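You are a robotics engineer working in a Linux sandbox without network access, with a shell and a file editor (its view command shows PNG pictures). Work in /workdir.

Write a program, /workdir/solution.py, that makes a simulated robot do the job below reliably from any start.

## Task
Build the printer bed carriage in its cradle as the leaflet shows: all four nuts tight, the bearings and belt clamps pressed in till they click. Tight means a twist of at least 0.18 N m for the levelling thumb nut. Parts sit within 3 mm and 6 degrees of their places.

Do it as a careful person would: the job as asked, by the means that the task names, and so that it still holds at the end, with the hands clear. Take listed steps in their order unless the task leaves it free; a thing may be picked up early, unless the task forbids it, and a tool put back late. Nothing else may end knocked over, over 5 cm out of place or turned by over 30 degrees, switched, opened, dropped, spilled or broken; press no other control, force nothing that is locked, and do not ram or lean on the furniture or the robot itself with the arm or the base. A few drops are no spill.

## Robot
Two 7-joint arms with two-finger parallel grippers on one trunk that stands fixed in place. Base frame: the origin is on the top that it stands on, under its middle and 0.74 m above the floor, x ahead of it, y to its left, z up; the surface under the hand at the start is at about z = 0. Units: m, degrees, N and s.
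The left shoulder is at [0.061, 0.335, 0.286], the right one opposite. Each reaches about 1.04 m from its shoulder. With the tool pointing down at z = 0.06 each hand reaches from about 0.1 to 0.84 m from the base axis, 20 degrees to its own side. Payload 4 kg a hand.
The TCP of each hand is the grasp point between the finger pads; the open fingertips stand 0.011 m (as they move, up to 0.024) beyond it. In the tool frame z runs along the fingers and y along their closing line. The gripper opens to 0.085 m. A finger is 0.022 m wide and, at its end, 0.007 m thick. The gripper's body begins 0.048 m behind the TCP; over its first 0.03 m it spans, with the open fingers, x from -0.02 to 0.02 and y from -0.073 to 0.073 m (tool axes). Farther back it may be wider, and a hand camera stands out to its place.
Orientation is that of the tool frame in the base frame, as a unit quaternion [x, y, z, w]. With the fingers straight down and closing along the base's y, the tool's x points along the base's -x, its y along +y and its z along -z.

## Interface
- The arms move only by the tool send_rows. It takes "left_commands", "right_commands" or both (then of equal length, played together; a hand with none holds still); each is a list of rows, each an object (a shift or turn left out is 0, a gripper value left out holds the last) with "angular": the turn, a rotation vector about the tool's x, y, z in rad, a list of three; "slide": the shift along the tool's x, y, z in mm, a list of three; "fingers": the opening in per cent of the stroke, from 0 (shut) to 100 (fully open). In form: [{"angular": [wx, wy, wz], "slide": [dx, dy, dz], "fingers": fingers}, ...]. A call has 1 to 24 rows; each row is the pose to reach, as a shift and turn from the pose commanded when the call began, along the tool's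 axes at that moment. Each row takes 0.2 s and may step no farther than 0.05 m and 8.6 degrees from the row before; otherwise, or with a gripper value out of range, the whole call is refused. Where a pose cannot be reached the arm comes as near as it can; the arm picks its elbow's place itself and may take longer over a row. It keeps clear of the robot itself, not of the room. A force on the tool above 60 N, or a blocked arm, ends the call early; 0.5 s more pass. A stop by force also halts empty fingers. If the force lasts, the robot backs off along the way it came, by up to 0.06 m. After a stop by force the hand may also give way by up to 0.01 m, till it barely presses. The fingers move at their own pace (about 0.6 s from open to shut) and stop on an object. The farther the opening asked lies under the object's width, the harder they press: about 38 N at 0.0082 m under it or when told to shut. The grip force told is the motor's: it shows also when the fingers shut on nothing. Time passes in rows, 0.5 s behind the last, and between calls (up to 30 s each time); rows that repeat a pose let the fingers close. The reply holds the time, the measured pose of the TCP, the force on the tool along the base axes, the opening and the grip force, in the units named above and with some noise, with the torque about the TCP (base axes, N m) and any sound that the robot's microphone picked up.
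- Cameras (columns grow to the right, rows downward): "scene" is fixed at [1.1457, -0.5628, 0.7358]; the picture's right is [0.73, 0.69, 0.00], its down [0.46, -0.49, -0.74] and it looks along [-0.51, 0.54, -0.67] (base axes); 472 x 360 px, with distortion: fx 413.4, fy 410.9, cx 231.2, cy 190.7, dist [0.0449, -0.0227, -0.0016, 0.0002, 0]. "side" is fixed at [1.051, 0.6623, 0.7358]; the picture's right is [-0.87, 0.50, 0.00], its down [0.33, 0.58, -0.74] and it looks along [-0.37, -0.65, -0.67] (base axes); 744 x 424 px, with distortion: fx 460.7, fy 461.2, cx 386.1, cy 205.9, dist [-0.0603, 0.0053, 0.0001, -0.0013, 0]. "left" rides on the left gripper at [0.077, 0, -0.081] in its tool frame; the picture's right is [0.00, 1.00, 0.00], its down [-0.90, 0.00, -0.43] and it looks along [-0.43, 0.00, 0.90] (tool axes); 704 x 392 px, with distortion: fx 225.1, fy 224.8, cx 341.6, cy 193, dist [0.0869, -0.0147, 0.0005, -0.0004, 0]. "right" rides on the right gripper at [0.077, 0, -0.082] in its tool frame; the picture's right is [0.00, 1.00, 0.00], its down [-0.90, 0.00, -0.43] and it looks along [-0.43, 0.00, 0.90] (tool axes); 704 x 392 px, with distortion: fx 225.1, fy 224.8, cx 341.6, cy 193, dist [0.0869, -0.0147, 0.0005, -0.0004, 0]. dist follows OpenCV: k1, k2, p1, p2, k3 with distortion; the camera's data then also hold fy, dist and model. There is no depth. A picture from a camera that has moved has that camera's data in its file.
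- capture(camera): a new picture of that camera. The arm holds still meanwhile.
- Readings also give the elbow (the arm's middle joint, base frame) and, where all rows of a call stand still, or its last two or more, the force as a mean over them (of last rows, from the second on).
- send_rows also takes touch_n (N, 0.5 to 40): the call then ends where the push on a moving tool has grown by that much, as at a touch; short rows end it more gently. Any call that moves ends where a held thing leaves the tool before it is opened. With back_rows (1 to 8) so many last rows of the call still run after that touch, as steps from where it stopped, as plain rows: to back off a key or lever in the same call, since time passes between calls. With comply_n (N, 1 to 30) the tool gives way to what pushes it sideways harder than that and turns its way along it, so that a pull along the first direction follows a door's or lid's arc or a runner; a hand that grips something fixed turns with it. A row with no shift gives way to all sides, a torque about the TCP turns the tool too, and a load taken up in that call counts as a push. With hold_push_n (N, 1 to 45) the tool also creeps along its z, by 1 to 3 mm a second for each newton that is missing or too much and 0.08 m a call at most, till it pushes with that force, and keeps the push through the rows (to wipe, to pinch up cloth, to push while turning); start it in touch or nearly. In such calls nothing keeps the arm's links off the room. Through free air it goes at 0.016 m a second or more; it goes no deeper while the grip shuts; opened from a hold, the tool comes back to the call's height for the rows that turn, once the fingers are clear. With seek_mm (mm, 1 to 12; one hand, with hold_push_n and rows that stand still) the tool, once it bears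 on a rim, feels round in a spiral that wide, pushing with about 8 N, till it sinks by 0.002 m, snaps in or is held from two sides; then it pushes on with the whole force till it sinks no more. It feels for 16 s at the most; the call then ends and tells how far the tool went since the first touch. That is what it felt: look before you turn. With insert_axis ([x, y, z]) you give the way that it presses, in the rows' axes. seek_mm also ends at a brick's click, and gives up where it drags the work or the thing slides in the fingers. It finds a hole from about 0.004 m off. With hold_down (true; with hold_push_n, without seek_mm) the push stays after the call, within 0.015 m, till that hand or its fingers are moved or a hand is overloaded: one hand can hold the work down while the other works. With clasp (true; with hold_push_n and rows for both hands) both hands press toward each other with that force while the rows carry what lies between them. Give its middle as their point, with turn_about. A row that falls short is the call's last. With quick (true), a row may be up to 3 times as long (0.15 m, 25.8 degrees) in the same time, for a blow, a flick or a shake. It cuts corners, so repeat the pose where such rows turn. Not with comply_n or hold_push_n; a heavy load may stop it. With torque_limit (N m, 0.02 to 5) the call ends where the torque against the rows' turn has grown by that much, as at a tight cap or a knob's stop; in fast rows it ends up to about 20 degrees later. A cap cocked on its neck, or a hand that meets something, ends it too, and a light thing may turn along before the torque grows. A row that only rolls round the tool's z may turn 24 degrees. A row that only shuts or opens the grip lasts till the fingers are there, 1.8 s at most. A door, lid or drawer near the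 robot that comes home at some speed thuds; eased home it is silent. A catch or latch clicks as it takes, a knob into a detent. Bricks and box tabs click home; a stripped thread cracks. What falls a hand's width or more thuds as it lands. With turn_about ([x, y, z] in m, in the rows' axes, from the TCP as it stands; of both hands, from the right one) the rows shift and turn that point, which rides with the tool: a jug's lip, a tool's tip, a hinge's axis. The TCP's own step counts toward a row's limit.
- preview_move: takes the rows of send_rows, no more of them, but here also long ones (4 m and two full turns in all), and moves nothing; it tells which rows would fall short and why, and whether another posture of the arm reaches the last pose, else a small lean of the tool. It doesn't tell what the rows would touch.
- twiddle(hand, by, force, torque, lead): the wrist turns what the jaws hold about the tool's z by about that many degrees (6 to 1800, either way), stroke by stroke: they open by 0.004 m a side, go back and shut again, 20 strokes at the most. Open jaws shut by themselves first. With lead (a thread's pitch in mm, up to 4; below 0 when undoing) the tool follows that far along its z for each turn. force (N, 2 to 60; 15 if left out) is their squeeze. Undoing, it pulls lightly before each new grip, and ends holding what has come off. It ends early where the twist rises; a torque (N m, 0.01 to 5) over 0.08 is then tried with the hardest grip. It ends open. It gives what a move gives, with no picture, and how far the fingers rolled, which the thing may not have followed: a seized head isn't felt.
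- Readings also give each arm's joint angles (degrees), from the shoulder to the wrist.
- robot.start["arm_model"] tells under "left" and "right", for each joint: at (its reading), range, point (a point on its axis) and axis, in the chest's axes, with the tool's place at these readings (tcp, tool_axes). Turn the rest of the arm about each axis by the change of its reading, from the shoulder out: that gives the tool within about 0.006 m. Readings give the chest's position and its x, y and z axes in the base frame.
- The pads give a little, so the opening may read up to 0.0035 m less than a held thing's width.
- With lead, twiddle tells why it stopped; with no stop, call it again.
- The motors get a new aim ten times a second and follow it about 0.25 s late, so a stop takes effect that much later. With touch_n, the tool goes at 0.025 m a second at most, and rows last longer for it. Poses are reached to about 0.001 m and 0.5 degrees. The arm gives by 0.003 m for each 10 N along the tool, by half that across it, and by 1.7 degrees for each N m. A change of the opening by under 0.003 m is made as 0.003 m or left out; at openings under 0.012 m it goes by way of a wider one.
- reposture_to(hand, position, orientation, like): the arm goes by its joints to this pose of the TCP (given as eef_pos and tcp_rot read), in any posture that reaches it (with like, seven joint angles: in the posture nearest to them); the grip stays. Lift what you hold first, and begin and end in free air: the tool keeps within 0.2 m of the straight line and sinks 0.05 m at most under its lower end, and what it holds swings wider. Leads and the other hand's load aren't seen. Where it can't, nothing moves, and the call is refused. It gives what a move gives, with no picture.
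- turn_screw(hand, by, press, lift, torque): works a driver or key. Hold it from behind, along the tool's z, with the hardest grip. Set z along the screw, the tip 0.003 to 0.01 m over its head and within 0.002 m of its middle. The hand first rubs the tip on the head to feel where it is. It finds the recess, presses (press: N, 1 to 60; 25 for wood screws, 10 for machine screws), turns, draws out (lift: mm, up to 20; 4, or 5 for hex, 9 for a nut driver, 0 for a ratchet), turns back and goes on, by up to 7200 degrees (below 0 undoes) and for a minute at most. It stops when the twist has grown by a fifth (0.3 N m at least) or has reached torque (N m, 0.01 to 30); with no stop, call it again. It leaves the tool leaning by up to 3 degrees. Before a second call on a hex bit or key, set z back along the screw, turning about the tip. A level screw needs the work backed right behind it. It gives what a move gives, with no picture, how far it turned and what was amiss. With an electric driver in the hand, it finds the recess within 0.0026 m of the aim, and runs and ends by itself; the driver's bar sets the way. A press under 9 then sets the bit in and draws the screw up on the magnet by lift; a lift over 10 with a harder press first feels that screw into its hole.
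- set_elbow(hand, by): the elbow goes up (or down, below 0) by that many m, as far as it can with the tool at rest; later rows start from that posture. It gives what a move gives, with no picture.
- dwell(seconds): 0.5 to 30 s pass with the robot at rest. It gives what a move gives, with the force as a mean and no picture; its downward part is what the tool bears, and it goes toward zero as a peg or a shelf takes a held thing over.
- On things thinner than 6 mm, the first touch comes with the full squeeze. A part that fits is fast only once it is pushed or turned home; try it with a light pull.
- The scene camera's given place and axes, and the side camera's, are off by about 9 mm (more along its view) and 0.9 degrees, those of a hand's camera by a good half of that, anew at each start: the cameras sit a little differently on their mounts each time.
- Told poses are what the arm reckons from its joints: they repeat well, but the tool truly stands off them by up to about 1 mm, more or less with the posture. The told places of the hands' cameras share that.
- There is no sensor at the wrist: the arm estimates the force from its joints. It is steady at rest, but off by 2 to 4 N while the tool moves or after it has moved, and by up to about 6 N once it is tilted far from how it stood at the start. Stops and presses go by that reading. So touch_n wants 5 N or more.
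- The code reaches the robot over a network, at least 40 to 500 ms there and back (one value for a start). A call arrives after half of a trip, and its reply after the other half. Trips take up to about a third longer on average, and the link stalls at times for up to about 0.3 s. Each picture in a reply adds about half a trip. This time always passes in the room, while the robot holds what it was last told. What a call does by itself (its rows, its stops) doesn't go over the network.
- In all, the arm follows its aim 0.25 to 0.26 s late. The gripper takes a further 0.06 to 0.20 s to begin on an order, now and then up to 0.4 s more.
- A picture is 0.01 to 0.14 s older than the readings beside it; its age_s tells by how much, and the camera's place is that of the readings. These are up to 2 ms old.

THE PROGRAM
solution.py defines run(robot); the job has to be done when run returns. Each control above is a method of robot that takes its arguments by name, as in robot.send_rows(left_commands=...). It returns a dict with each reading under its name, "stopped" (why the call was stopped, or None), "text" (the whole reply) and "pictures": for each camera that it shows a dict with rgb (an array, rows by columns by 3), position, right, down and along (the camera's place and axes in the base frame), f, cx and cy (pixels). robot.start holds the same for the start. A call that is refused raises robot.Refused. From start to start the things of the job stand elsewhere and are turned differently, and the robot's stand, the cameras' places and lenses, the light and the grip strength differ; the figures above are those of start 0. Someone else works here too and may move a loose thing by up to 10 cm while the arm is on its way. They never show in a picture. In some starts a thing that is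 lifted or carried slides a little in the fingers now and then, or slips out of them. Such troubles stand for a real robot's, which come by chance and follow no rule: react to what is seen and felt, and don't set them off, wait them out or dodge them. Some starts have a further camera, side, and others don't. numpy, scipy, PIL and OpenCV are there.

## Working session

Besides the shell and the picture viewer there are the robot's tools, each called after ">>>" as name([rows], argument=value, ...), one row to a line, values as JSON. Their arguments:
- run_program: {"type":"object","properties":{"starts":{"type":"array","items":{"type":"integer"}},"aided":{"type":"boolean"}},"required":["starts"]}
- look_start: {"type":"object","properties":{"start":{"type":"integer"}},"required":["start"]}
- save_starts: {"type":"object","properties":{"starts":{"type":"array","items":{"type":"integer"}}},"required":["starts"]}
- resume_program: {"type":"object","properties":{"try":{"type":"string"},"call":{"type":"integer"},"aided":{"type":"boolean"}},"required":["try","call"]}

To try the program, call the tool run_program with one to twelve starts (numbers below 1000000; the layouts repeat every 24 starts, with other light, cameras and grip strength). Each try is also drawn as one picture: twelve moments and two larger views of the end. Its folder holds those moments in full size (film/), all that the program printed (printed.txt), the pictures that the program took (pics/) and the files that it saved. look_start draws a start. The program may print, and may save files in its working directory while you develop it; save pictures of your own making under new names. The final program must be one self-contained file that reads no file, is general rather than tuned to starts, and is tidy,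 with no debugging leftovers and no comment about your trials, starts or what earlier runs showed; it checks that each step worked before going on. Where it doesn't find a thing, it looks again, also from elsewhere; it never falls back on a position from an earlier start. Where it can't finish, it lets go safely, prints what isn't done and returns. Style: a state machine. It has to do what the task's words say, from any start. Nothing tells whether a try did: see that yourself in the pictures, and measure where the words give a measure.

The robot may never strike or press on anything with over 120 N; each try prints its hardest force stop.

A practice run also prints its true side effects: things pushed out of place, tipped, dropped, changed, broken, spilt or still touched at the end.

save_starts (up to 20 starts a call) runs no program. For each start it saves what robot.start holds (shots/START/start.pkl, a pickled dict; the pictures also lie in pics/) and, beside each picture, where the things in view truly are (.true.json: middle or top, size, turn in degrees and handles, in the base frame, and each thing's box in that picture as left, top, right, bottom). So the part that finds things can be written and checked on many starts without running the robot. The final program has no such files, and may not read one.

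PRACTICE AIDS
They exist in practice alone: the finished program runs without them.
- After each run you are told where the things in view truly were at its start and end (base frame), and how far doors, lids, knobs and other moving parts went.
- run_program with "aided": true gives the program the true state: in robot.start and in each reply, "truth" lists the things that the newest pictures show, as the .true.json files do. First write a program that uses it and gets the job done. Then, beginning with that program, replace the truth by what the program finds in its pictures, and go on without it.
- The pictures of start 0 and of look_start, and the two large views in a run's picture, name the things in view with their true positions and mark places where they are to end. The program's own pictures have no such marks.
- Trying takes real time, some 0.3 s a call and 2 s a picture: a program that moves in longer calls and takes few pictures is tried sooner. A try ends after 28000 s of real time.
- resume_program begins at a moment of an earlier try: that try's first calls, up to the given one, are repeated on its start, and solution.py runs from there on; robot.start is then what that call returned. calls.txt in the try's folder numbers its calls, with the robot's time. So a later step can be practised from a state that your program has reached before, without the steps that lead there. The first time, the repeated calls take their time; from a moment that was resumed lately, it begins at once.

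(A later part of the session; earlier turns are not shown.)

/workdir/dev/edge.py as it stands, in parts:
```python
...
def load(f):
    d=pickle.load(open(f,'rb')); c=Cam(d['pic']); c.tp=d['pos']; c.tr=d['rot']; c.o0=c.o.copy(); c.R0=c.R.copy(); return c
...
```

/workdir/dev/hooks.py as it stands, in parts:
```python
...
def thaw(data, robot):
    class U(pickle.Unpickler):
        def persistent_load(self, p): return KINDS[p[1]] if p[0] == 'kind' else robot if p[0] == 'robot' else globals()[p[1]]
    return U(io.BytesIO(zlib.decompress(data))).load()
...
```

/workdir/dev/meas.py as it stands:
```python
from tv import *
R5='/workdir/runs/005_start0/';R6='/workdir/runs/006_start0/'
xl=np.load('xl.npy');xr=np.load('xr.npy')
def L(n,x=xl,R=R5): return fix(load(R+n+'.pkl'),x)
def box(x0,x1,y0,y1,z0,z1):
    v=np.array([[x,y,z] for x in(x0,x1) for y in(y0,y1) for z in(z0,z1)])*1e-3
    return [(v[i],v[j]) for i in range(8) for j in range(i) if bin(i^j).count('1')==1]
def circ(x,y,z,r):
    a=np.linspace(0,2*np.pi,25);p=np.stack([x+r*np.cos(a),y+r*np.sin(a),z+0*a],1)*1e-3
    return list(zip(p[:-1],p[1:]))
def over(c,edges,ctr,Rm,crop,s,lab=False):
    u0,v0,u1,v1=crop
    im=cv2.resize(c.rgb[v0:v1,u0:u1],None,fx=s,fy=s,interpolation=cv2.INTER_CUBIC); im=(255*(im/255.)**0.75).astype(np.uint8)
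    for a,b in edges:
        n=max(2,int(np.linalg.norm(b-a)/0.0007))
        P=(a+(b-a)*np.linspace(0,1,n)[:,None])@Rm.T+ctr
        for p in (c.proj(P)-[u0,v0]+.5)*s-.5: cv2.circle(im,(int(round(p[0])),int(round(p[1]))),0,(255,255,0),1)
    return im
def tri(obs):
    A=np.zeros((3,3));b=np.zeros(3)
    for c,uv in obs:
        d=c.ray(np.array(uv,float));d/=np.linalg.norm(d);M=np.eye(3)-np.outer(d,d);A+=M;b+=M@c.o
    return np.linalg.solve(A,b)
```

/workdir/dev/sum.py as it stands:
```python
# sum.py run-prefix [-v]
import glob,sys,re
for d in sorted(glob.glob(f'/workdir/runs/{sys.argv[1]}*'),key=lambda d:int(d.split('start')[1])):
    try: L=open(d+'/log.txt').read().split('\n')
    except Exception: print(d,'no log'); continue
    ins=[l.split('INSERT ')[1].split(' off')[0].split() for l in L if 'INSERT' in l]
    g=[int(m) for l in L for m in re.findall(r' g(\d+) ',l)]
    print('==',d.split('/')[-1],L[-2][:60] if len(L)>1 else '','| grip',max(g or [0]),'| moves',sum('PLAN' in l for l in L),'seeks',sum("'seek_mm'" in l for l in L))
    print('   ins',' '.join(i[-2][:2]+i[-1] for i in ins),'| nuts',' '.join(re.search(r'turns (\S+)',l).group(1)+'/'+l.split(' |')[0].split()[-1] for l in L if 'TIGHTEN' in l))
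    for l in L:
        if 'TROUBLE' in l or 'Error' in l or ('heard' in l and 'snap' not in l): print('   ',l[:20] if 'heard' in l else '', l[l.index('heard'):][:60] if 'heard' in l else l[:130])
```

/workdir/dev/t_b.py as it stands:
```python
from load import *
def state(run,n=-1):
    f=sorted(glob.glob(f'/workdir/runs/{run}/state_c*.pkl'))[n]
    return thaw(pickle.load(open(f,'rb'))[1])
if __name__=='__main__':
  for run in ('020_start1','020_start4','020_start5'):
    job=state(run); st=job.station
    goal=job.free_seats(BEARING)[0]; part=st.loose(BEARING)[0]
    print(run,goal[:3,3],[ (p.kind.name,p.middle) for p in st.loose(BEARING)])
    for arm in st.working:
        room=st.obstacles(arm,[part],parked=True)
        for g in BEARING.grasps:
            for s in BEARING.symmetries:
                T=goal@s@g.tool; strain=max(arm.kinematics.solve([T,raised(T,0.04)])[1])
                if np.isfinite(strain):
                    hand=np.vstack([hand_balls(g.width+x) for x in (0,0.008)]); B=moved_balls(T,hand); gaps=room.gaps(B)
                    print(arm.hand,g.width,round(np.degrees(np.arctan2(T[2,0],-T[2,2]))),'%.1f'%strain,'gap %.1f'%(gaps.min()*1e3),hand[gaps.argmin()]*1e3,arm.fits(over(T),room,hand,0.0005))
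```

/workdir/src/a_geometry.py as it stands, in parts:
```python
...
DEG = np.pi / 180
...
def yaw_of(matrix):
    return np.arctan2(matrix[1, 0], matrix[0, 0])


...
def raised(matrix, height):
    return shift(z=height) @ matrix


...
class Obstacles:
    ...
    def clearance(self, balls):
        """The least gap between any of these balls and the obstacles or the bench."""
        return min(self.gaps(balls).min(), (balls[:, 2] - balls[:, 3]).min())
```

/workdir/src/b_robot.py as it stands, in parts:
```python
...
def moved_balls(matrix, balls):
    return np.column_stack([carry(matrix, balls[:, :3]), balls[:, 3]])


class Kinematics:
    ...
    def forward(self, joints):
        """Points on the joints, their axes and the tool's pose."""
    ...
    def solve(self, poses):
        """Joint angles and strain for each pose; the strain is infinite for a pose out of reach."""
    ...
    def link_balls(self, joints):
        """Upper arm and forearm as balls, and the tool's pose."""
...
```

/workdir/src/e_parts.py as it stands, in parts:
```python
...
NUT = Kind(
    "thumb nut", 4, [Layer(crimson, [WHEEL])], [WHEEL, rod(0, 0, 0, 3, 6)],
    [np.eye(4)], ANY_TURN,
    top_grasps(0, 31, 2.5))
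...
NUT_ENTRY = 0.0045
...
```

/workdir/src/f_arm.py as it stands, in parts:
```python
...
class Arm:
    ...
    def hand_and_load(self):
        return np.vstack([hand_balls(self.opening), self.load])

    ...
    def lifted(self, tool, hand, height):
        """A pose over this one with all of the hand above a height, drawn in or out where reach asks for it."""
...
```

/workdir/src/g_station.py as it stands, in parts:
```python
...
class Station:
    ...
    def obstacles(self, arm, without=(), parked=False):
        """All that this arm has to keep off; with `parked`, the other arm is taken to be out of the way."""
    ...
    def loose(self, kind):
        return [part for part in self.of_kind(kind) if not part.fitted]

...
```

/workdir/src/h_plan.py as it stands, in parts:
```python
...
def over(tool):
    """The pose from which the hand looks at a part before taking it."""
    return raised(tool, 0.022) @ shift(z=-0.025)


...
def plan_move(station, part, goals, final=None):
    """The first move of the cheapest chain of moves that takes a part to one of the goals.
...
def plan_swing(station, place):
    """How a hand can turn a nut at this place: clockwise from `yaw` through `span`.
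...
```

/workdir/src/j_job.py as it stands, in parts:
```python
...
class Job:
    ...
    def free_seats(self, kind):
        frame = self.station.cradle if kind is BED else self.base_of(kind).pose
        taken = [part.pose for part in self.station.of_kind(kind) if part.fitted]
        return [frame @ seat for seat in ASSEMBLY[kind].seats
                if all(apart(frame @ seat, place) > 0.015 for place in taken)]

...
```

```bash
cd /workdir && cat dev/sil.py; ls v; cat start0/pics/000_side.json | head -c 900
```

```text
from meas import *
def Box(x0,x1,y0,y1,z0,z1): return np.array([[x,y,z] for x in(x0,x1) for y in(y0,y1) for z in(z0,z1)])*1e-3
def Cyl(x,y,z0,z1,r,n=24):
    a=np.arange(n)*2*np.pi/n
    return np.vstack([np.stack([x+r*np.cos(a),y+r*np.sin(a),z+0*a],1) for z in(z0,z1)])*1e-3
def flat(c,P):
    q=(P-c.o)@c.R; return q[:,:2]/np.maximum(q[:,2:],1e-3)*c.K[0,0]
def outline(c,solids,occ=(),step=2.0):
    hulls=[]
    for s in list(solids)+list(occ):
        p=flat(c,s); i=cv2.convexHull(p.astype(np.float32),returnPoints=False)[:,0]; h=p[i]; e=np.roll(h,-1,0)-h
        l=np.linalg.norm(e,axis=1); n=np.stack([e[:,1],-e[:,0]],1)/np.maximum(l,1e-9)[:,None]
        if ((h-h.mean(0))*n).sum()<0: n=-n
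        hulls.append((i,h,n,l))
    A=[];B=[];F=[];N=[];off=0
    for k,s in enumerate(solids):
        i,h,n,l=hulls[k]; cum=np.r_[0,np.cumsum(l)]; t=np.arange(step/2,cum[-1],step); e=np.searchsorted(cum,t)-1; f=(t-cum[e])/l[e]
        p=h[e]+(np.roll(h,-1,0)-h)[e]*f[:,None]+n[e]*1.5; ok=np.ones(len(t),bool)
        for m,(_,h2,n2,_) in enumerate(hulls):
            if m!=k: ok&=(p@n2.T-(h2*n2).sum(1)).max(1)>(1.0 if m<len(solids) else 4)
        A+=list(off+i[e][ok]);B+=list(off+np.roll(i,-1)[e][ok]);F+=list(f[ok]);N+=list(n[e][ok]);off+=len(s)
    return np.array(A),np.array(B),np.array(F)[:,None],np.array(N)
def search(c,uv,n,feat,reach):
    s=np.arange(-reach-2,reach+2.01,0.25); t=n[:,::-1]*[1,-1]
    g=uv[:,None,None]+s[None,:,None,None]*n[:,None,None]+np.array([-.7,0,.7])[None,None,:,None]*t[:,None,None]
    pr=map_coordinates(feat,[g[...,1],g[...,0]],order=1,mode='nearest').mean(2)
    d=pr[:,:-8]-pr[:,8:]; sc=s[4:-4]
    k=4+np.argmax(d[:,4:-4],1); i=np.arange(len(k)); a,b,cc=d[i,k-3],d[i,k],d[i,k+3]
    off=sc[k]+np.clip(0.75*(a-cc)/(2*(a-2*b+cc)-1e-9),-.5,.5)
    H,W=feat.shape; ok=(uv[:,0]>6)&(uv[:,0]<W-7)&(uv[:,1]>6)&(uv[:,1]<H-7)&~((uv[:,1]>222)&(np.abs(uv[:,0]-345)>68))
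    return uv+off[:,None]*n,b*ok
def fit(cams,groups,x,reaches=(5,3,2,2),prior=None):
    names=list(x); v=np.array([x[k] for k in names],float); v0=v.copy()
    from types import SimpleNamespace as S
    mk=lambda v:S(**dict(zip(names,v)))
    for reach in reaches:
        obs=[]
        for c in cams:
            for model,ff,thr in groups:
                sol,occ=model(mk(v)); A,B,F,N=outline(c,sol,occ); V=np.vstack(sol); uv=c.proj(V[A]*(1-F)+V[B]*F)
                e,w=search(c,uv,N,ff(c.rgb.astype(float)),reach); ok=w>thr
                obs.append((c,model,A[ok],B[ok],F[ok],N[ok],e[ok]))
        def res(v):
            o=[];cache={}
            for c,model,A,B,F,N,e in obs:
                if model not in cache: cache[model]=np.vstack(model(mk(v))[0])
                V=cache[model]; o.append(((c.proj(V[A]*(1-F)+V[B]*F)-e)*N).sum(1))
            return np.concatenate(o+[(v-v0)*0.05])
        r=least_squares(res,v,loss='soft_l1',f_scale=0.3); v=r.x
    print(len(r.fun),'rms %.2f'%np.sqrt(np.mean(r.fun**2)),' '.join('%s=%.2f'%kv for kv in zip(names,v)))
    return mk(v),obs
def show(obs,crop,s,out='/workdir/v/a.png',cols=2):
    ims={}
    for c,model,A,B,F,N,e in obs:
        u0,v0,u1,v1=crop
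        if c not in ims: ims[c]=(255*(cv2.resize(c.rgb[v0:v1,u0:u1],None,fx=s,fy=s,interpolation=cv2.INTER_CUBIC)/255.)**.75).astype(np.uint8)
        for p in (e-[u0,v0]+.5)*s-.5: cv2.circle(ims[c],(int(round(p[0])),int(round(p[1]))),1,(0,255,255),-1)
    l=list(ims.values()); l+=[l[0]*0]*(-len(l)%cols)
    cv2.imwrite(out,np.vstack([np.hstack(l[i:i+cols]) for i in range(0,len(l),cols)])[:,:,::-1])
def place(sol,p): return [s@rz(np.radians(p.yaw)).T+np.array([p.x,p.y,0])*1e-3 for s in sol]
a.png
b.png
layouts.png
m_left.png
m_scene.png
{"position": [1.051, 0.6623, 0.7358], "right": [-0.8686, 0.4955, 0.0], "down": [0.3319, 0.5818, -0.7426], "along": [-0.3679, -0.645, -0.6698], "f": 460.7, "cx": 386.1, "cy": 205.9, "fy": 461.2, "dist": [-0.0603, 0.0053, 0.0001, -0.0013, 0], "model": "radial", "age_s": 0.104}
```

View /workdir/v/a.png

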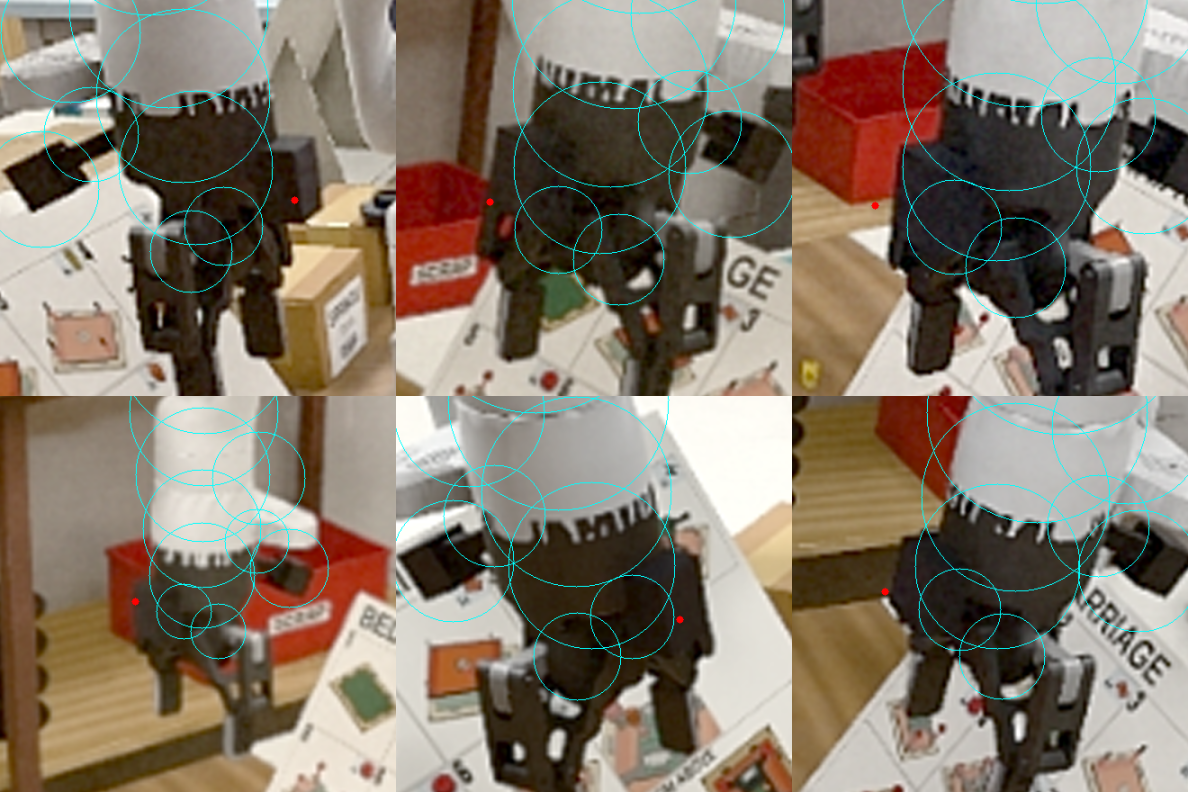

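```bash
cd /workdir && python3 dev/sum.py 020 | cut -c1-260; cd dev; python3 t_b.py | head -40
```

```text
== 020_start1 [997 2344s] END rss 236 cpu 37 | grip 38 | moves 14 seeks 0
   ins be-0.4 sp0.1 sp-0.0 sp-0.2 sp0.0 pl1.6 nu-0.3 nu0.2 nu0.2 nu-0.2 be0.9 | nuts 6.8/26 10.7/32 6.3/25 8.3/22
     [271 466s] TROUBLE the thumb nut is not where it should be
     [867 2034s] TROUBLE no hand can take the linear bearing to its place
     [893 2097s] TROUBLE no hand can take the linear bearing to its place
     [919 2159s] TROUBLE no hand can take the linear bearing to its place
     [945 2220s] TROUBLE no hand can take the linear bearing to its place
     [971 2282s] TROUBLE no hand can take the linear bearing to its place
     [997 2344s] TROUBLE no hand can take the linear bearing to its place
== 020_start2 [981 2363s] END rss 255 cpu 36 | grip 40 | moves 19 seeks 1
   ins be0.3 sp0.1 sp-0.1 sp-0.1 sp-0.2 pl0.3 nu-0.0 nu-0.0 nu0.1 nu-0.0 be1.7 be-0.3 cl1.1 cl1.0 | nuts 6.7/30 6.7/22 9.3/32 8.0/28
     [636 1629s] TROUBLE the linear bearing is not where it should be
     [667 1702s] TROUBLE the linear bearing is not where it should be
     [885 2155s] TROUBLE the fingers met something beside the belt clamp
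== 020_start3 [518 1026s] END rss 224 cpu 60 | grip 38 | moves 6 seeks 1
   ins be0.3 sp-0.1 sp0.1 sp19.7 sp0.0 sp0.2 | nuts 
     [136 254s] TROUBLE the levelling spring is not where it should be
     [174 335s] TROUBLE the levelling spring does not go in
     [304 569s] TROUBLE no levelling spring is in sight
     [358 683s] TROUBLE no levelling spring is in sight
     [412 798s] TROUBLE no levelling spring is in sight
     [465 912s] TROUBLE no levelling spring is in sight
     [518 1026s] TROUBLE no levelling spring is in sight
== 020_start4 [976 2420s] END rss 239 cpu 36 | grip 37 | moves 12 seeks 0
   ins be0.2 sp-0.0 sp-0.3 sp0.1 sp0.4 pl1.0 nu0.4 nu0.6 nu1.2 nu-0.0 be2.1 | nuts 6.7/27 7.3/25 6.5/27 9.7/48
     [781 1946s] TROUBLE no hand can take the linear bearing to its place
     [806 2011s] TROUBLE no hand can take the linear bearing to its place
     [832 2077s] TROUBLE no hand can take the linear bearing to its place
     [857 2143s] TROUBLE no hand can take the linear bearing to its place
     [923 2284s] TROUBLE no hand can take the linear bearing to its place
     [950 2353s] TROUBLE no hand can take the linear bearing to its place
     [976 2420s] TROUBLE no hand can take the linear bearing to its place
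== 020_start5 [1094 2781s] END rss 232 cpu 38 | grip 29 | moves 13 seeks 0
   ins be-0.3 sp-0.3 sp-0.4 sp-0.1 sp-0.5 pl0.7 nu0.1 nu0.0 nu0.0 nu0.3 be-0.2 | nuts 6.5/32 11.0/9 3.7/23 6.8/30 11.0/9 5.0/28
     [498 1184s] TROUBLE a nut does not get tight
     [869 2198s] TROUBLE a nut does not get tight
     [994 2524s] TROUBLE no hand can take the linear bearing to its place
     [1019 2589s] TROUBLE no hand can take the linear bearing to its place
     [1044 2653s] TROUBLE no hand can take the linear bearing to its place
     [1069 2717s] TROUBLE no hand can take the linear bearing to its place
     [1094 2781s] TROUBLE no hand can take the linear bearing to its place
== 020_start6 [315 748s] END rss 168 cpu 39 | grip 28 | moves 7 seeks 0
   ins  | nuts 
     [75 179s] TROUBLE the linear bearing is not where it should be
     [115 272s] TROUBLE the fingers missed the linear bearing
     [156 371s] TROUBLE the fingers missed the linear bearing
     [198 473s] TROUBLE the fingers missed the linear bearing
     [231 551s] TROUBLE the linear bearing is not where it should be
     [270 643s] TROUBLE the fingers missed the linear bearing
     [315 748s] TROUBLE the fingers missed the linear bearing
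== 020_start7 [532 1224s] END rss 202 cpu 32 | grip 35 | moves 16 seeks 0
   ins be-0.2 sp0.0 sp-0.2 sp-0.3 sp0.0 pl0.3 nu0.2 | nuts 8.3/23
     [160 336s] TROUBLE the levelling spring is not where it should be
     [271 549s] TROUBLE the right arm has no clear way
     [447 1032s] TROUBLE the right arm has no clear way
     [475 1087s] TROUBLE the right arm has no clear way
     [494 1133s] TROUBLE the right arm has no clear way
     [513 1179s] TROUBLE the right arm has no clear way
     [532 1224s] TROUBLE the right arm has no clear way
== 020_start8 [1027 2473s] END rss 229 cpu 33 | grip 36 | moves 18 seeks 2
   ins be-0.1 sp-0.0 sp-0.1 sp-0.0 sp-0.1 pl0.9 nu-0.6 nu-0.0 nu-0.2 nu0.1 be0.1 be-0.1 cl0.9 cl1.5 | nuts 7.7/40 8.0/22 7.3/44 11.0/2 6.3/40
     [207 354s] TROUBLE the carriage plate is not where it should be
     [681 1708s] TROUBLE a nut does not get tight
020_start1 [ 0.784 -0.08   0.048] [('linear bearing', array([0.54 , 0.083, 0.007]))]
left 0.045 -37 0.2 gap -1.0 [11.    26.    21.833  0.   ] True
left 0.045 -30 0.8 gap -1.0 [11.    26.    21.833  0.   ] True
left 0.045 30 0.4 gap -1.0 [-11.    -26.     21.833   0.   ] True
left 0.045 37 0.0 gap -1.0 [-11.     26.     21.833   0.   ] True
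left 0.045 45 0.0 gap -1.0 [-11.     26.     21.833   0.   ] True
right 0.015 45 2.2 gap 3.1 [-11.      7.5    24.552   0.   ] True
right 0.045 -37 0.5 gap -1.0 [11.    26.    21.833  0.   ] True
right 0.045 -30 0.5 gap -1.0 [11.    26.    21.833  0.   ] True
right 0.045 -22 0.8 gap -1.0 [11.    26.    21.833  0.   ] True
right 0.045 -15 1.2 gap -1.4 [-6.6   22.5   21.833  0.   ] True
right 0.045 15 0.3 gap -1.4 [  6.6   -22.5    21.833   0.   ] True
right 0.045 22 0.0 gap -1.0 [-11.    -26.     21.833   0.   ] True
right 0.045 30 0.0 gap -1.0 [-11.    -26.     21.833   0.   ] True
right 0.045 37 0.4 gap -1.0 [-11.     26.     21.833   0.   ] True
right 0.045 45 0.9 gap -1.0 [-11.     26.     21.833   0.   ] True
020_start4 [ 0.785 -0.031  0.048] [('linear bearing', array([ 0.54 , -0.152,  0.007]))]
left 0.045 -38 0.2 gap -1.0 [11.    26.    21.833  0.   ] True
left 0.045 -30 0.4 gap -1.0 [11.    26.    21.833  0.   ] True
left 0.045 -23 1.4 gap -1.0 [11.    26.    21.833  0.   ] True
left 0.045 23 0.8 gap -1.0 [-11.    -26.     21.833   0.   ] True
left 0.045 30 0.0 gap -1.0 [-11.    -26.     21.833   0.   ] True
left 0.045 38 0.0 gap -1.0 [-11.    -26.     21.833   0.   ] True
left 0.045 45 0.2 gap -1.0 [-11.    -26.     21.833   0.   ] True
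right 0.015 45 2.5 gap 3.1 [-11.     -7.5    24.552   0.   ] True
right 0.045 -38 0.2 gap -1.0 [11.    26.    21.833  0.   ] True
right 0.045 -30 0.4 gap -1.0 [11.    26.    21.833  0.   ] True
right 0.045 -23 0.7 gap -1.0 [11.    26.    21.833  0.   ] True
right 0.045 -15 2.5 gap -1.4 [ -6.6   -22.5    21.833   0.   ] True
right 0.045 15 1.6 gap -1.4 [ 6.6   22.5   21.833  0.   ] True
right 0.045 23 0.0 gap -1.0 [-11.    -26.     21.833   0.   ] True
right 0.045 30 0.0 gap -1.0 [-11.    -26.     21.833   0.   ] True
right 0.045 38 0.2 gap -1.0 [-11.    -26.     21.833   0.   ] True
right 0.045 45 0.4 gap -1.0 [-11.    -26.     21.833   0.   ] True
020_start5 [ 0.784 -0.031  0.048] [('linear bearing', array([0.559, 0.212, 0.007]))]
left 0.045 -38 0.1 gap -1.0 [11.    26.    21.833  0.   ] True
left 0.045 -30 0.4 gap -1.0 [11.    26.    21.833  0.   ] True
left 0.045 -23 1.4 gap -1.0 [11.    26.    21.833  0.   ] True
left 0.045 23 0.7 gap -1.0 [-11.    -26.     21.833   0.   ] True
left 0.045 30 0.0 gap -1.0 [-11.    -26.     21.833   0.   ] True
```

```bash
cd /workdir && ls runs/020_start7/state* | tr '\n' ' '; grep -n -B12 -A3 'no clear way' runs/020_start7/log.txt | cut -c1-220 | sed -n 1,50p
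```

```text
runs/020_start7/state_c0036.pkl runs/020_start7/state_c0076.pkl runs/020_start7/state_c0103.pkl runs/020_start7/state_c0127.pkl runs/020_start7/state_c0156.pkl runs/020_start7/state_c0178.pkl runs/020_start7/state_c0203.pkl runs/020_start7/state_c0231.pkl runs/020_start7/state_c0258.pkl runs/020_start7/state_c0295.pkl runs/020_start7/state_c0431.pkl runs/020_start7/state_c0474.pkl runs/020_start7/state_c0493.pkl runs/020_start7/state_c0512.pkl runs/020_start7/state_c0531.pkl 291-[260 533s] send_rows right 24  [ 130.  -198.    97.1] F [ 1.7  2.  -1.1] T [-0.1   0.06  0.15] w38.9 g0  
292-[261 534s] send_rows right 1  [ 131.  -198.2   70.1] F [-0.4  2.6 -1.5] T [-0.28 -0.08  0.3 ] w38.9 g0  
293-[262 536s] reposture_to right   [ 130.8 -197.4   69.7] F [0.4 0.8 0.3] T [ 0.08 -0.11  0.06] w38.9 g0  
294-[264 538s] view 45 right
295-[264 538s] measure thumb nut sup 1.00 n 51 moved (0.3 -0.3 -0.0 | 0.0 0.0 0.0) mid [ 120.92 -218.68    6.5 ] yaw 63.8 truth ([0.121, -0.219, 0.007], -25.0, 0)
296-[265 540s] send_rows right 4  [ 124.2 -211.2   39.7] F [ 0.   1.9 -0.7] T [-0.17  0.02  0.32] w38.9 g0  
297-[266 542s] send_rows right 2  [ 124.2 -211.5   39.3] F [ 1.9  0.8 -1.3] T [-0.15  0.3   0.13] w38.9 g0  
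298-[267 544s] send_rows right 6 {'touch_n': 6} [ 124.1 -211.8   27.7] F [ 0.8  2.6 -2.2] T [-0.31  0.19  0.21] w38.9 g0  
299-[268 545s] send_rows right 1  [ 124.1 -211.7   27.9] F [ 0.8  2.7 -2.3] T [-0.3   0.17  0.22] w30.9 g34  
300-[270 547s] view 46 right
301-[270 547s] sight thumb nut sup 0.79 n 31 slip (-0.3 0.4 -0.1 | 0.3 -1.0 -0.4) true-seat (array([ 0.27, -0.37,  0.49]), 1)
302-[271 549s] send_rows right 4  [ 124.2 -211.9   48.7] F [ 1.8  1.4 -0.3] T [0.01 0.08 0.17] w30.9 g34  
303:[271 549s] TROUBLE the right arm has no clear way
304-[271 549s] STATE recover thumb nut
305-[272 552s] send_rows right 6  [ 124.6 -211.9   83.5] F [-1.1  2.6 -0.1] T [-0.3  -0.4   0.32] w30.9 g34  
306-[273 553s] send_rows right 4  [ 124.5 -212.3   48.2] F [ 1.4  1.7 -1.1] T [-0.15  0.01  0.13] w30.9 g34  
--
478-[437 1016s] view 59 right
479-[437 1016s] measure thumb nut sup 1.00 n 52 moved (0.9 -0.4 -0.0 | 0.0 -0.0 -0.0) mid [ 120.56 -218.88    6.5 ] yaw 59.2 truth ([0.121, -0.219, 0.007], -25.0, 0)
480-[438 1019s] send_rows right 4  [ 124.2 -213.8   40.5] F [-0.8  3.   0.6] T [-0.23 -0.27  0.32] w39.3 g0  
481-[439 1020s] send_rows right 2  [ 124.  -213.6   40.6] F [ 0.1  1.1 -0.6] T [ 0.02 -0.05  0.16] w39.3 g0  
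482-[440 1021s] send_rows right 2  [ 123.  -213.2   40.6] F [ 1.9  2.3 -1.5] T [-0.19  0.21  0.04] w39.3 g0  
483-[441 1023s] send_rows right 2  [ 124.2 -213.4   40.5] F [-0.4  1.  -1.1] T [-0.05 -0.12  0.17] w39.3 g0  
484-[442 1024s] send_rows right 2  [ 123.1 -213.8   40.4] F [0.7 1.  0. ] T [-0.08 -0.03  0.07] w39.3 g0  
485-[443 1026s] send_rows right 6 {'touch_n': 6} [ 123.4 -214.2   28.7] F [ 1.7  0.2 -1.8] T [-0.03  0.15 -0.08] w39.3 g0  
486-[444 1028s] send_rows right 1  [ 123.4 -214.    28.8] F [ 1.8  0.3 -1.7] T [-0.04  0.15 -0.1 ] w30.4 g34  
487-[446 1029s] view 60 right
488-[446 1029s] sight thumb nut sup 1.00 n 40 slip (-0.4 0.1 0.2 | 0.2 -0.3 -0.1) true-seat (array([-0.47, -0.23,  0.51]), 1)
489-[447 1032s] send_rows right 4  [ 123.6 -214.    48.3] F [ 0.4  2.1 -1.2] T [-0.19  0.03 -0.1 ] w30.4 g34  
490:[447 1032s] TROUBLE the right arm has no clear way
491-[447 1032s] STATE recover thumb nut
492-[448 1034s] send_rows right 6  [ 124.  -214.2   83.6] F [-0.1  3.1  0.2] T [-0.2  -0.28  0.1 ] w30.4 g34  
493-[449 1036s] send_rows right 4  [ 123.2 -214.    48.4] F [ 0.2  0.4 -1.8] T [-0.14 -0.06  0.14] w30.4 g34  
--
509-[466 1064s] view 63 right
510-[467 1071s] send_rows right 24  [ 419.2 -631.   253. ] F [-0.8  0.1 -0.1] T [-0.1  -0.05 -0.03] w39.3 g0  
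511-[468 1074s] send_rows right 12  [ 262.4 -880.2  226.7] F [-1.3  0.  -1.5] T [ 0.13 -0.11  0.22] w39.3 g0  
512-[469 1076s] reposture_to right   [ 263.6 -880.   227.3] F [0.7 0.3 0.3] T [0.05 0.18 0.11] w39.3 g0  
513-[471 1078s] view 64 right
514-[472 1082s] send_rows right 13  [  53.3 -880.1  226.7] F [ 1.5 -1.6 -0.6] T [0.1  0.28 0.12] w39.3 g0  
515-[474 1084s] view 65 right
516-[474 1084s] STOCK [('rest', 105, -794, 6), ('nut', 259, -152, 7), ('nut', 120, -218, 6), ('nut', 151, -104, 6), ('bearing', 166, -868, 7), ('bearing', 130, -999, 7), ('clamp', 411, -572, 8), ('clamp', 110, -471, 8)]
517-[474 1084s] CHECKPOINT c0474 474
518-[474 1084s] STATE fit_nut thumb nut
519-[474 1084s] PLAN thumb nut right w31 lean -22 -22 from [ 154.88 -101.22   28.53] to [ 227.99 -499.11   70.02] goal 0 cost 1.6 0.0s
520-[475 1087s] send_rows right 1  [  53.6 -880.1  226.8] F [ 1.6 -1.4 -0.6] T [0.08 0.28 0.11] w39.3 g0  
521:[475 1087s] TROUBLE the right arm has no clear way
522-[475 1087s] STATE recover thumb nut
523-[476 1089s] send_rows right 1  [  53.7 -879.2  227.1] F [ 0.3 -1.1 -0.4] T [0.06 0.15 0.13] w47.3 g0  
524-[477 1092s] send_rows right 7  [  43.9 -879.9  272.1] F [ 0.3 -0.6  0.1] T [0.08 0.18 0.07] w47.3 g0  
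```

```bash
cd /workdir && grep -h TIGHTEN runs/020_start[1258]/log.txt runs/019_start0/log.txt | cut -c1-330 | sed 's/| loaded.*//'
```

```text
[398 807s] TIGHTEN right span 90 turns 6.8 g33 twist -12 7 -14 3 12 4 11 -2 -1 11 -1 -15 -2 -4 -19 0 -2 -11 6 1 7 5 -2 1 21 -1 26 
[530 1208s] TIGHTEN left span 120 turns 10.7 g33 twist 2 0 0 -2 7 -5 -5 3 -4 5 1 2 -4 -3 -3 -2 2 -1 13 13 23 -2 14 15 9 12 14 14 14 30 17 32 
[677 1563s] TIGHTEN left span 60 turns 6.3 g36 twist 2 2 5 -11 -5 -11 -7 -1 5 2 0 3 13 -2 7 8 -1 -1 -8 6 7 1 -6 4 -6 3 -10 5 -6 3 5 1 -13 8 7 -7 42 25 
[810 1912s] TIGHTEN right span 120 turns 8.3 g34 twist 14 4 0 1 4 4 9 11 -6 -6 -7 3 -2 -2 -1 -3 7 4 -3 -9 4 12 10 27 22 
[315 673s] TIGHTEN right span 120 turns 6.7 g38 twist -1 10 -6 -17 14 6 -11 0 3 -2 -21 -15 -21 -4 17 12 2 8 29 30 
[408 946s] TIGHTEN left span 120 turns 6.7 g37 twist -1 -1 12 -9 3 5 16 -21 6 1 1 -1 -19 0 -18 -6 -3 -11 25 22 
[524 1301s] TIGHTEN left span 120 turns 9.3 g32 twist 22 2 4 4 -6 -3 3 8 17 25 2 3 -1 -1 -8 -2 5 5 10 3 7 16 16 5 7 19 25 32 
[625 1602s] TIGHTEN left span 120 turns 8.0 g32 twist 1 -16 7 -4 -20 1 9 8 2 -5 13 -22 -2 4 -10 4 -8 5 6 0 13 -1 29 28 
[364 767s] TIGHTEN right span 90 turns 6.5 g27 twist 13 4 4 -4 -8 -17 6 -18 -8 5 -2 2 -2 -2 -1 -17 16 -13 15 -10 12 4 14 11 23 32 
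[498 1184s] TIGHTEN left span 120 turns 11.0 g27 twist -1 7 4 2 11 8 1 1 6 -3 -13 1 -3 -5 -3 9 8 -3 18 17 15 32 -1 12 3 12 -6 10 2 -8 28 3 9 
[556 1352s] TIGHTEN left span 120 turns 3.7 g27 twist -3 20 15 2 27 12 20 14 29 17 23 
[712 1747s] TIGHTEN left span 60 turns 6.8 g28 twist 1 -6 13 -7 -5 -3 1 6 -4 2 -1 2 -1 -11 3 -5 -11 11 -3 -15 16 9 -7 -2 -5 5 10 0 -5 -7 18 11 2 -3 -2 18 12 2 23 10 30 
[869 2198s] TIGHTEN right span 120 turns 11.0 g28 twist -4 2 6 4 -3 3 5 -11 -8 7 -1 -7 -10 7 4 -2 -10 -18 17 22 11 7 -1 11 10 16 0 -10 2 3 15 5 9 
[940 2412s] TIGHTEN right span 120 turns 5.0 g28 twist 0 15 15 7 10 -2 16 8 22 14 20 12 18 27 28 
[356 737s] TIGHTEN right span 120 turns 7.7 g33 twist -2 23 4 0 5 -21 -1 14 -14 -1 14 -1 4 4 -4 -21 -10 14 -24 3 16 29 40 
[460 1044s] TIGHTEN left span 120 turns 8.0 g31 twist 4 -8 -3 3 1 6 -3 -6 -3 3 -4 -3 6 -6 -17 0 1 4 -10 9 14 19 25 22 
[554 1316s] TIGHTEN left span 120 turns 7.3 g34 twist -1 6 -5 -10 -11 -1 -3 3 -9 12 5 3 -23 -6 22 -7 10 -6 7 7 33 44 
[681 1708s] TIGHTEN left span 120 turns 11.0 g35 twist 0 -5 -1 11 -7 4 6 -26 -10 -3 -14 -8 0 3 12 9 -1 3 12 13 22 17 12 7 6 5 1 5 -3 1 14 13 2 
[769 1966s] TIGHTEN left span 120 turns 6.3 g32 twist -9 -1 -3 9 14 22 1 6 16 22 9 10 17 26 11 17 4 28 40 
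[334 698s] TIGHTEN right span 90 turns 6.8 twist -2 -4 16 -5 5 4 -3 -17 -6 3 18 -4 -8 14 27 -10 4 -2 -3 1 8 12 -7 6 54 29 64 
[463 1058s] TIGHTEN left span 120 turns 8.0 twist 4 7 -3 -3 8 7 3 4 7 4 9 -4 3 -5 2 2 7 13 32 43 19 47 45 62 
[572 1340s] TIGHTEN left span 120 turns 6.7 twist 1 -5 3 24 13 -10 12 6 2 -4 8 12 -11 6 6 2 9 24 42 52 
[688 1649s] TIGHTEN left span 120 turns 7.0 twist -2 1 6 1 2 3 -1 4 -3 0 2 -2 2 -8 0 2 -4 10 46 43 41 
```

```bash
cd /workdir/dev && cat > t_route.py <<'E'
from t_b import *
job=thaw(pickle.load(open('/workdir/runs/020_start7/state_c0474.pkl','rb'))[1]); st=job.station; arm=st.working[0]
print('cradle',st.cradle[:3,3],'leaflet',st.leaflet[:3,3],yaw_of(st.leaflet)/DEG,'bench yaw',yaw_of(st.bench)/DEG,'shoulder',arm.kinematics.shoulder)
goal=job.free_seats(NUT)[0]; swing=plan_swing(st,raised(goal,-NUT_ENTRY))
room=st.obstacles(arm)
for nut in st.loose(NUT):
    m=plan_move(st,nut,[goal],swing); target=over(m.start); hand=arm.hand_and_load(); here=arm.tool
    print('nut',nut.middle, 'joints',np.degrees(arm.kinematics.solve([here,target])[0]).round())
    for height in (0.06,0.1,0.2,0.3):
        ends=[arm.lifted(e,hand,height) for e in (here,target)]
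        if any(e is None for e in ends): print(height,'none'); continue
        first,last=arm.kinematics.solve(ends)[0]
        o=[]
        for s in np.linspace(0,1,12):
            j=first+s*(last-first); T=arm.kinematics.forward(j)[2]
            o.append('%d/%d%s'%(room.clearance(moved_balls(T,hand))*1e3,room.clearance(arm.kinematics.link_balls(j)[0])*1e3,'' if np.isfinite(arm.kinematics.solve(T)[1][0]) else '!'))
        print(height,ends[1][:3,3],o)
E
python3 t_route.py
```

```text
cradle [ 0.29 -0.58  0.  ] leaflet [ 0.002 -0.704  0.   ] -4.016484453151488 bench yaw -0.016484453151487513 shoulder [ 0.06  -0.33   0.286]
nut [ 0.259 -0.152  0.007] joints [[-103.   39.   -0.   69.  -23.   78.  109.]
 [  46.   35.   -0.  115.    4.   52.    6.]]
0.06 [ 0.267 -0.141  0.085] ['114/88', '164/88', '156/88', '102/89', '85/89', '98/89', '97/90', '86/90', '55/88', '-16/22', '-52/-15', '14/33']
0.1 [ 0.267 -0.141  0.125] ['114/88', '169/88', '164/89', '117/89', '102/90', '121/90', '124/91', '116/91', '62/92', '-6/30', '-59/2', '8/45']
0.2 [ 0.267 -0.141  0.225] ['114/88', '182/89', '182/90', '149/91', '146/92', '167/93', '176/93', '132/94', '58/95', '0/48', '-29/31', '-13/25']
0.3 [ 0.267 -0.141  0.325] ['172/89', '267/90', '274/92', '247/93', '245/94', '259/94', '221/95', '122/96', '39/91', '-17/40', '-37/30', '-35/32']
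nut [ 0.12  -0.218  0.006] joints [[-103.   39.   -0.   69.  -23.   78.  109.]
 [  63.   38.   -0.  127.    1.   52.    0.]]
0.06 [ 0.13  -0.198  0.085] ['114/88', '158/88', '128/88', '74/88', '86/89', '78/89', '74/89', '64/89', '5/33', '-14/0', '51/56', '42/65']
0.1 [ 0.13  -0.198  0.125] ['114/88', '164/88', '138/89', '92/89', '101/90', '97/90', '105/91', '81/91', '7/41', '-30/10', '39/62', '57/64']
0.2 [ 0.13  -0.198  0.225] ['114/88', '179/89', '164/90', '134/91', '144/92', '152/93', '148/94', '82/95', '17/61', '-5/51', '34/61', '51/61']
0.3 [ 0.13  -0.198  0.325] ['172/89', '278/91', '261/92', '238/93', '244/94', '242/95', '135/96', '66/97', '9/63', '-5/52', '-3/60', '31/62']
nut [ 0.151 -0.104  0.006] joints [[-103.   39.   -0.   69.  -23.   78.  109.]
 [  56.   32.   -0.  122.  -12.   47.  -13.]]
0.06 [ 0.163 -0.096  0.085] ['114/88', '166/88', '146/89', '99/89', '114/90', '113/90', '99/90', '87/91', '18/65', '-34/3', '-4/25', '46/84']
0.1 [ 0.163 -0.096  0.125] ['114/88', '171/89', '155/89', '113/90', '129/91', '138/91', '128/92', '104/92', '28/68', '-35/21', '-7/40', '46/73']
0.2 [ 0.163 -0.096  0.225] ['114/88', '185/89', '176/90', '149/91', '169/93', '183/94', '176/94', '78/95', '25/78', '-14/51', '4/45', '12/58']
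0.3 [ 0.163 -0.096  0.325] ['172/89', '278/91', '271/92', '250/93', '263/94', '275/95', '172/96', '68/97', '10/70', '-18/50', '-17/50', '3/72']
```

```bash
cd /workdir && ls shots/7/pics; python3 - <<'E'
import cv2,glob,numpy as np,pickle
d=pickle.load(open('shots/7/start.pkl','rb'))
print({k:d[k] for k in ('left_eef_pos','right_eef_pos','left_joint angles','right_joint angles')})
ims=[d['pictures'][k]['rgb'] for k in d['pictures']]
H=max(i.shape[0] for i in ims);W=max(i.shape[1] for i in ims)
im=np.zeros((2*H,2*W,3),np.uint8)
for k,i in enumerate(ims): im[k//2*H:k//2*H+i.shape[0],k%2*W:k%2*W+i.shape[1]]=i
cv2.imwrite('v/a.png',im[:,:,::-1])
E
```

```text
000_left.json
000_left.png
000_left.true.json
000_right.json
000_right.png
000_right.true.json
000_scene.json
000_scene.png
000_scene.true.json
000_side.json
000_side.png
000_side.true.json
{'left_eef_pos': [0.5387, -0.0705, 0.3193], 'right_eef_pos': [0.0645, -0.8009, 0.2384], 'left_joint angles': [40.8, 48.8, 4.0, 29.1, -3.1, 102.2, 141.2], 'right_joint angles': [-86.8, 25.2, 4.3, 87.0, -2.0, 67.9, -88.6]}
```

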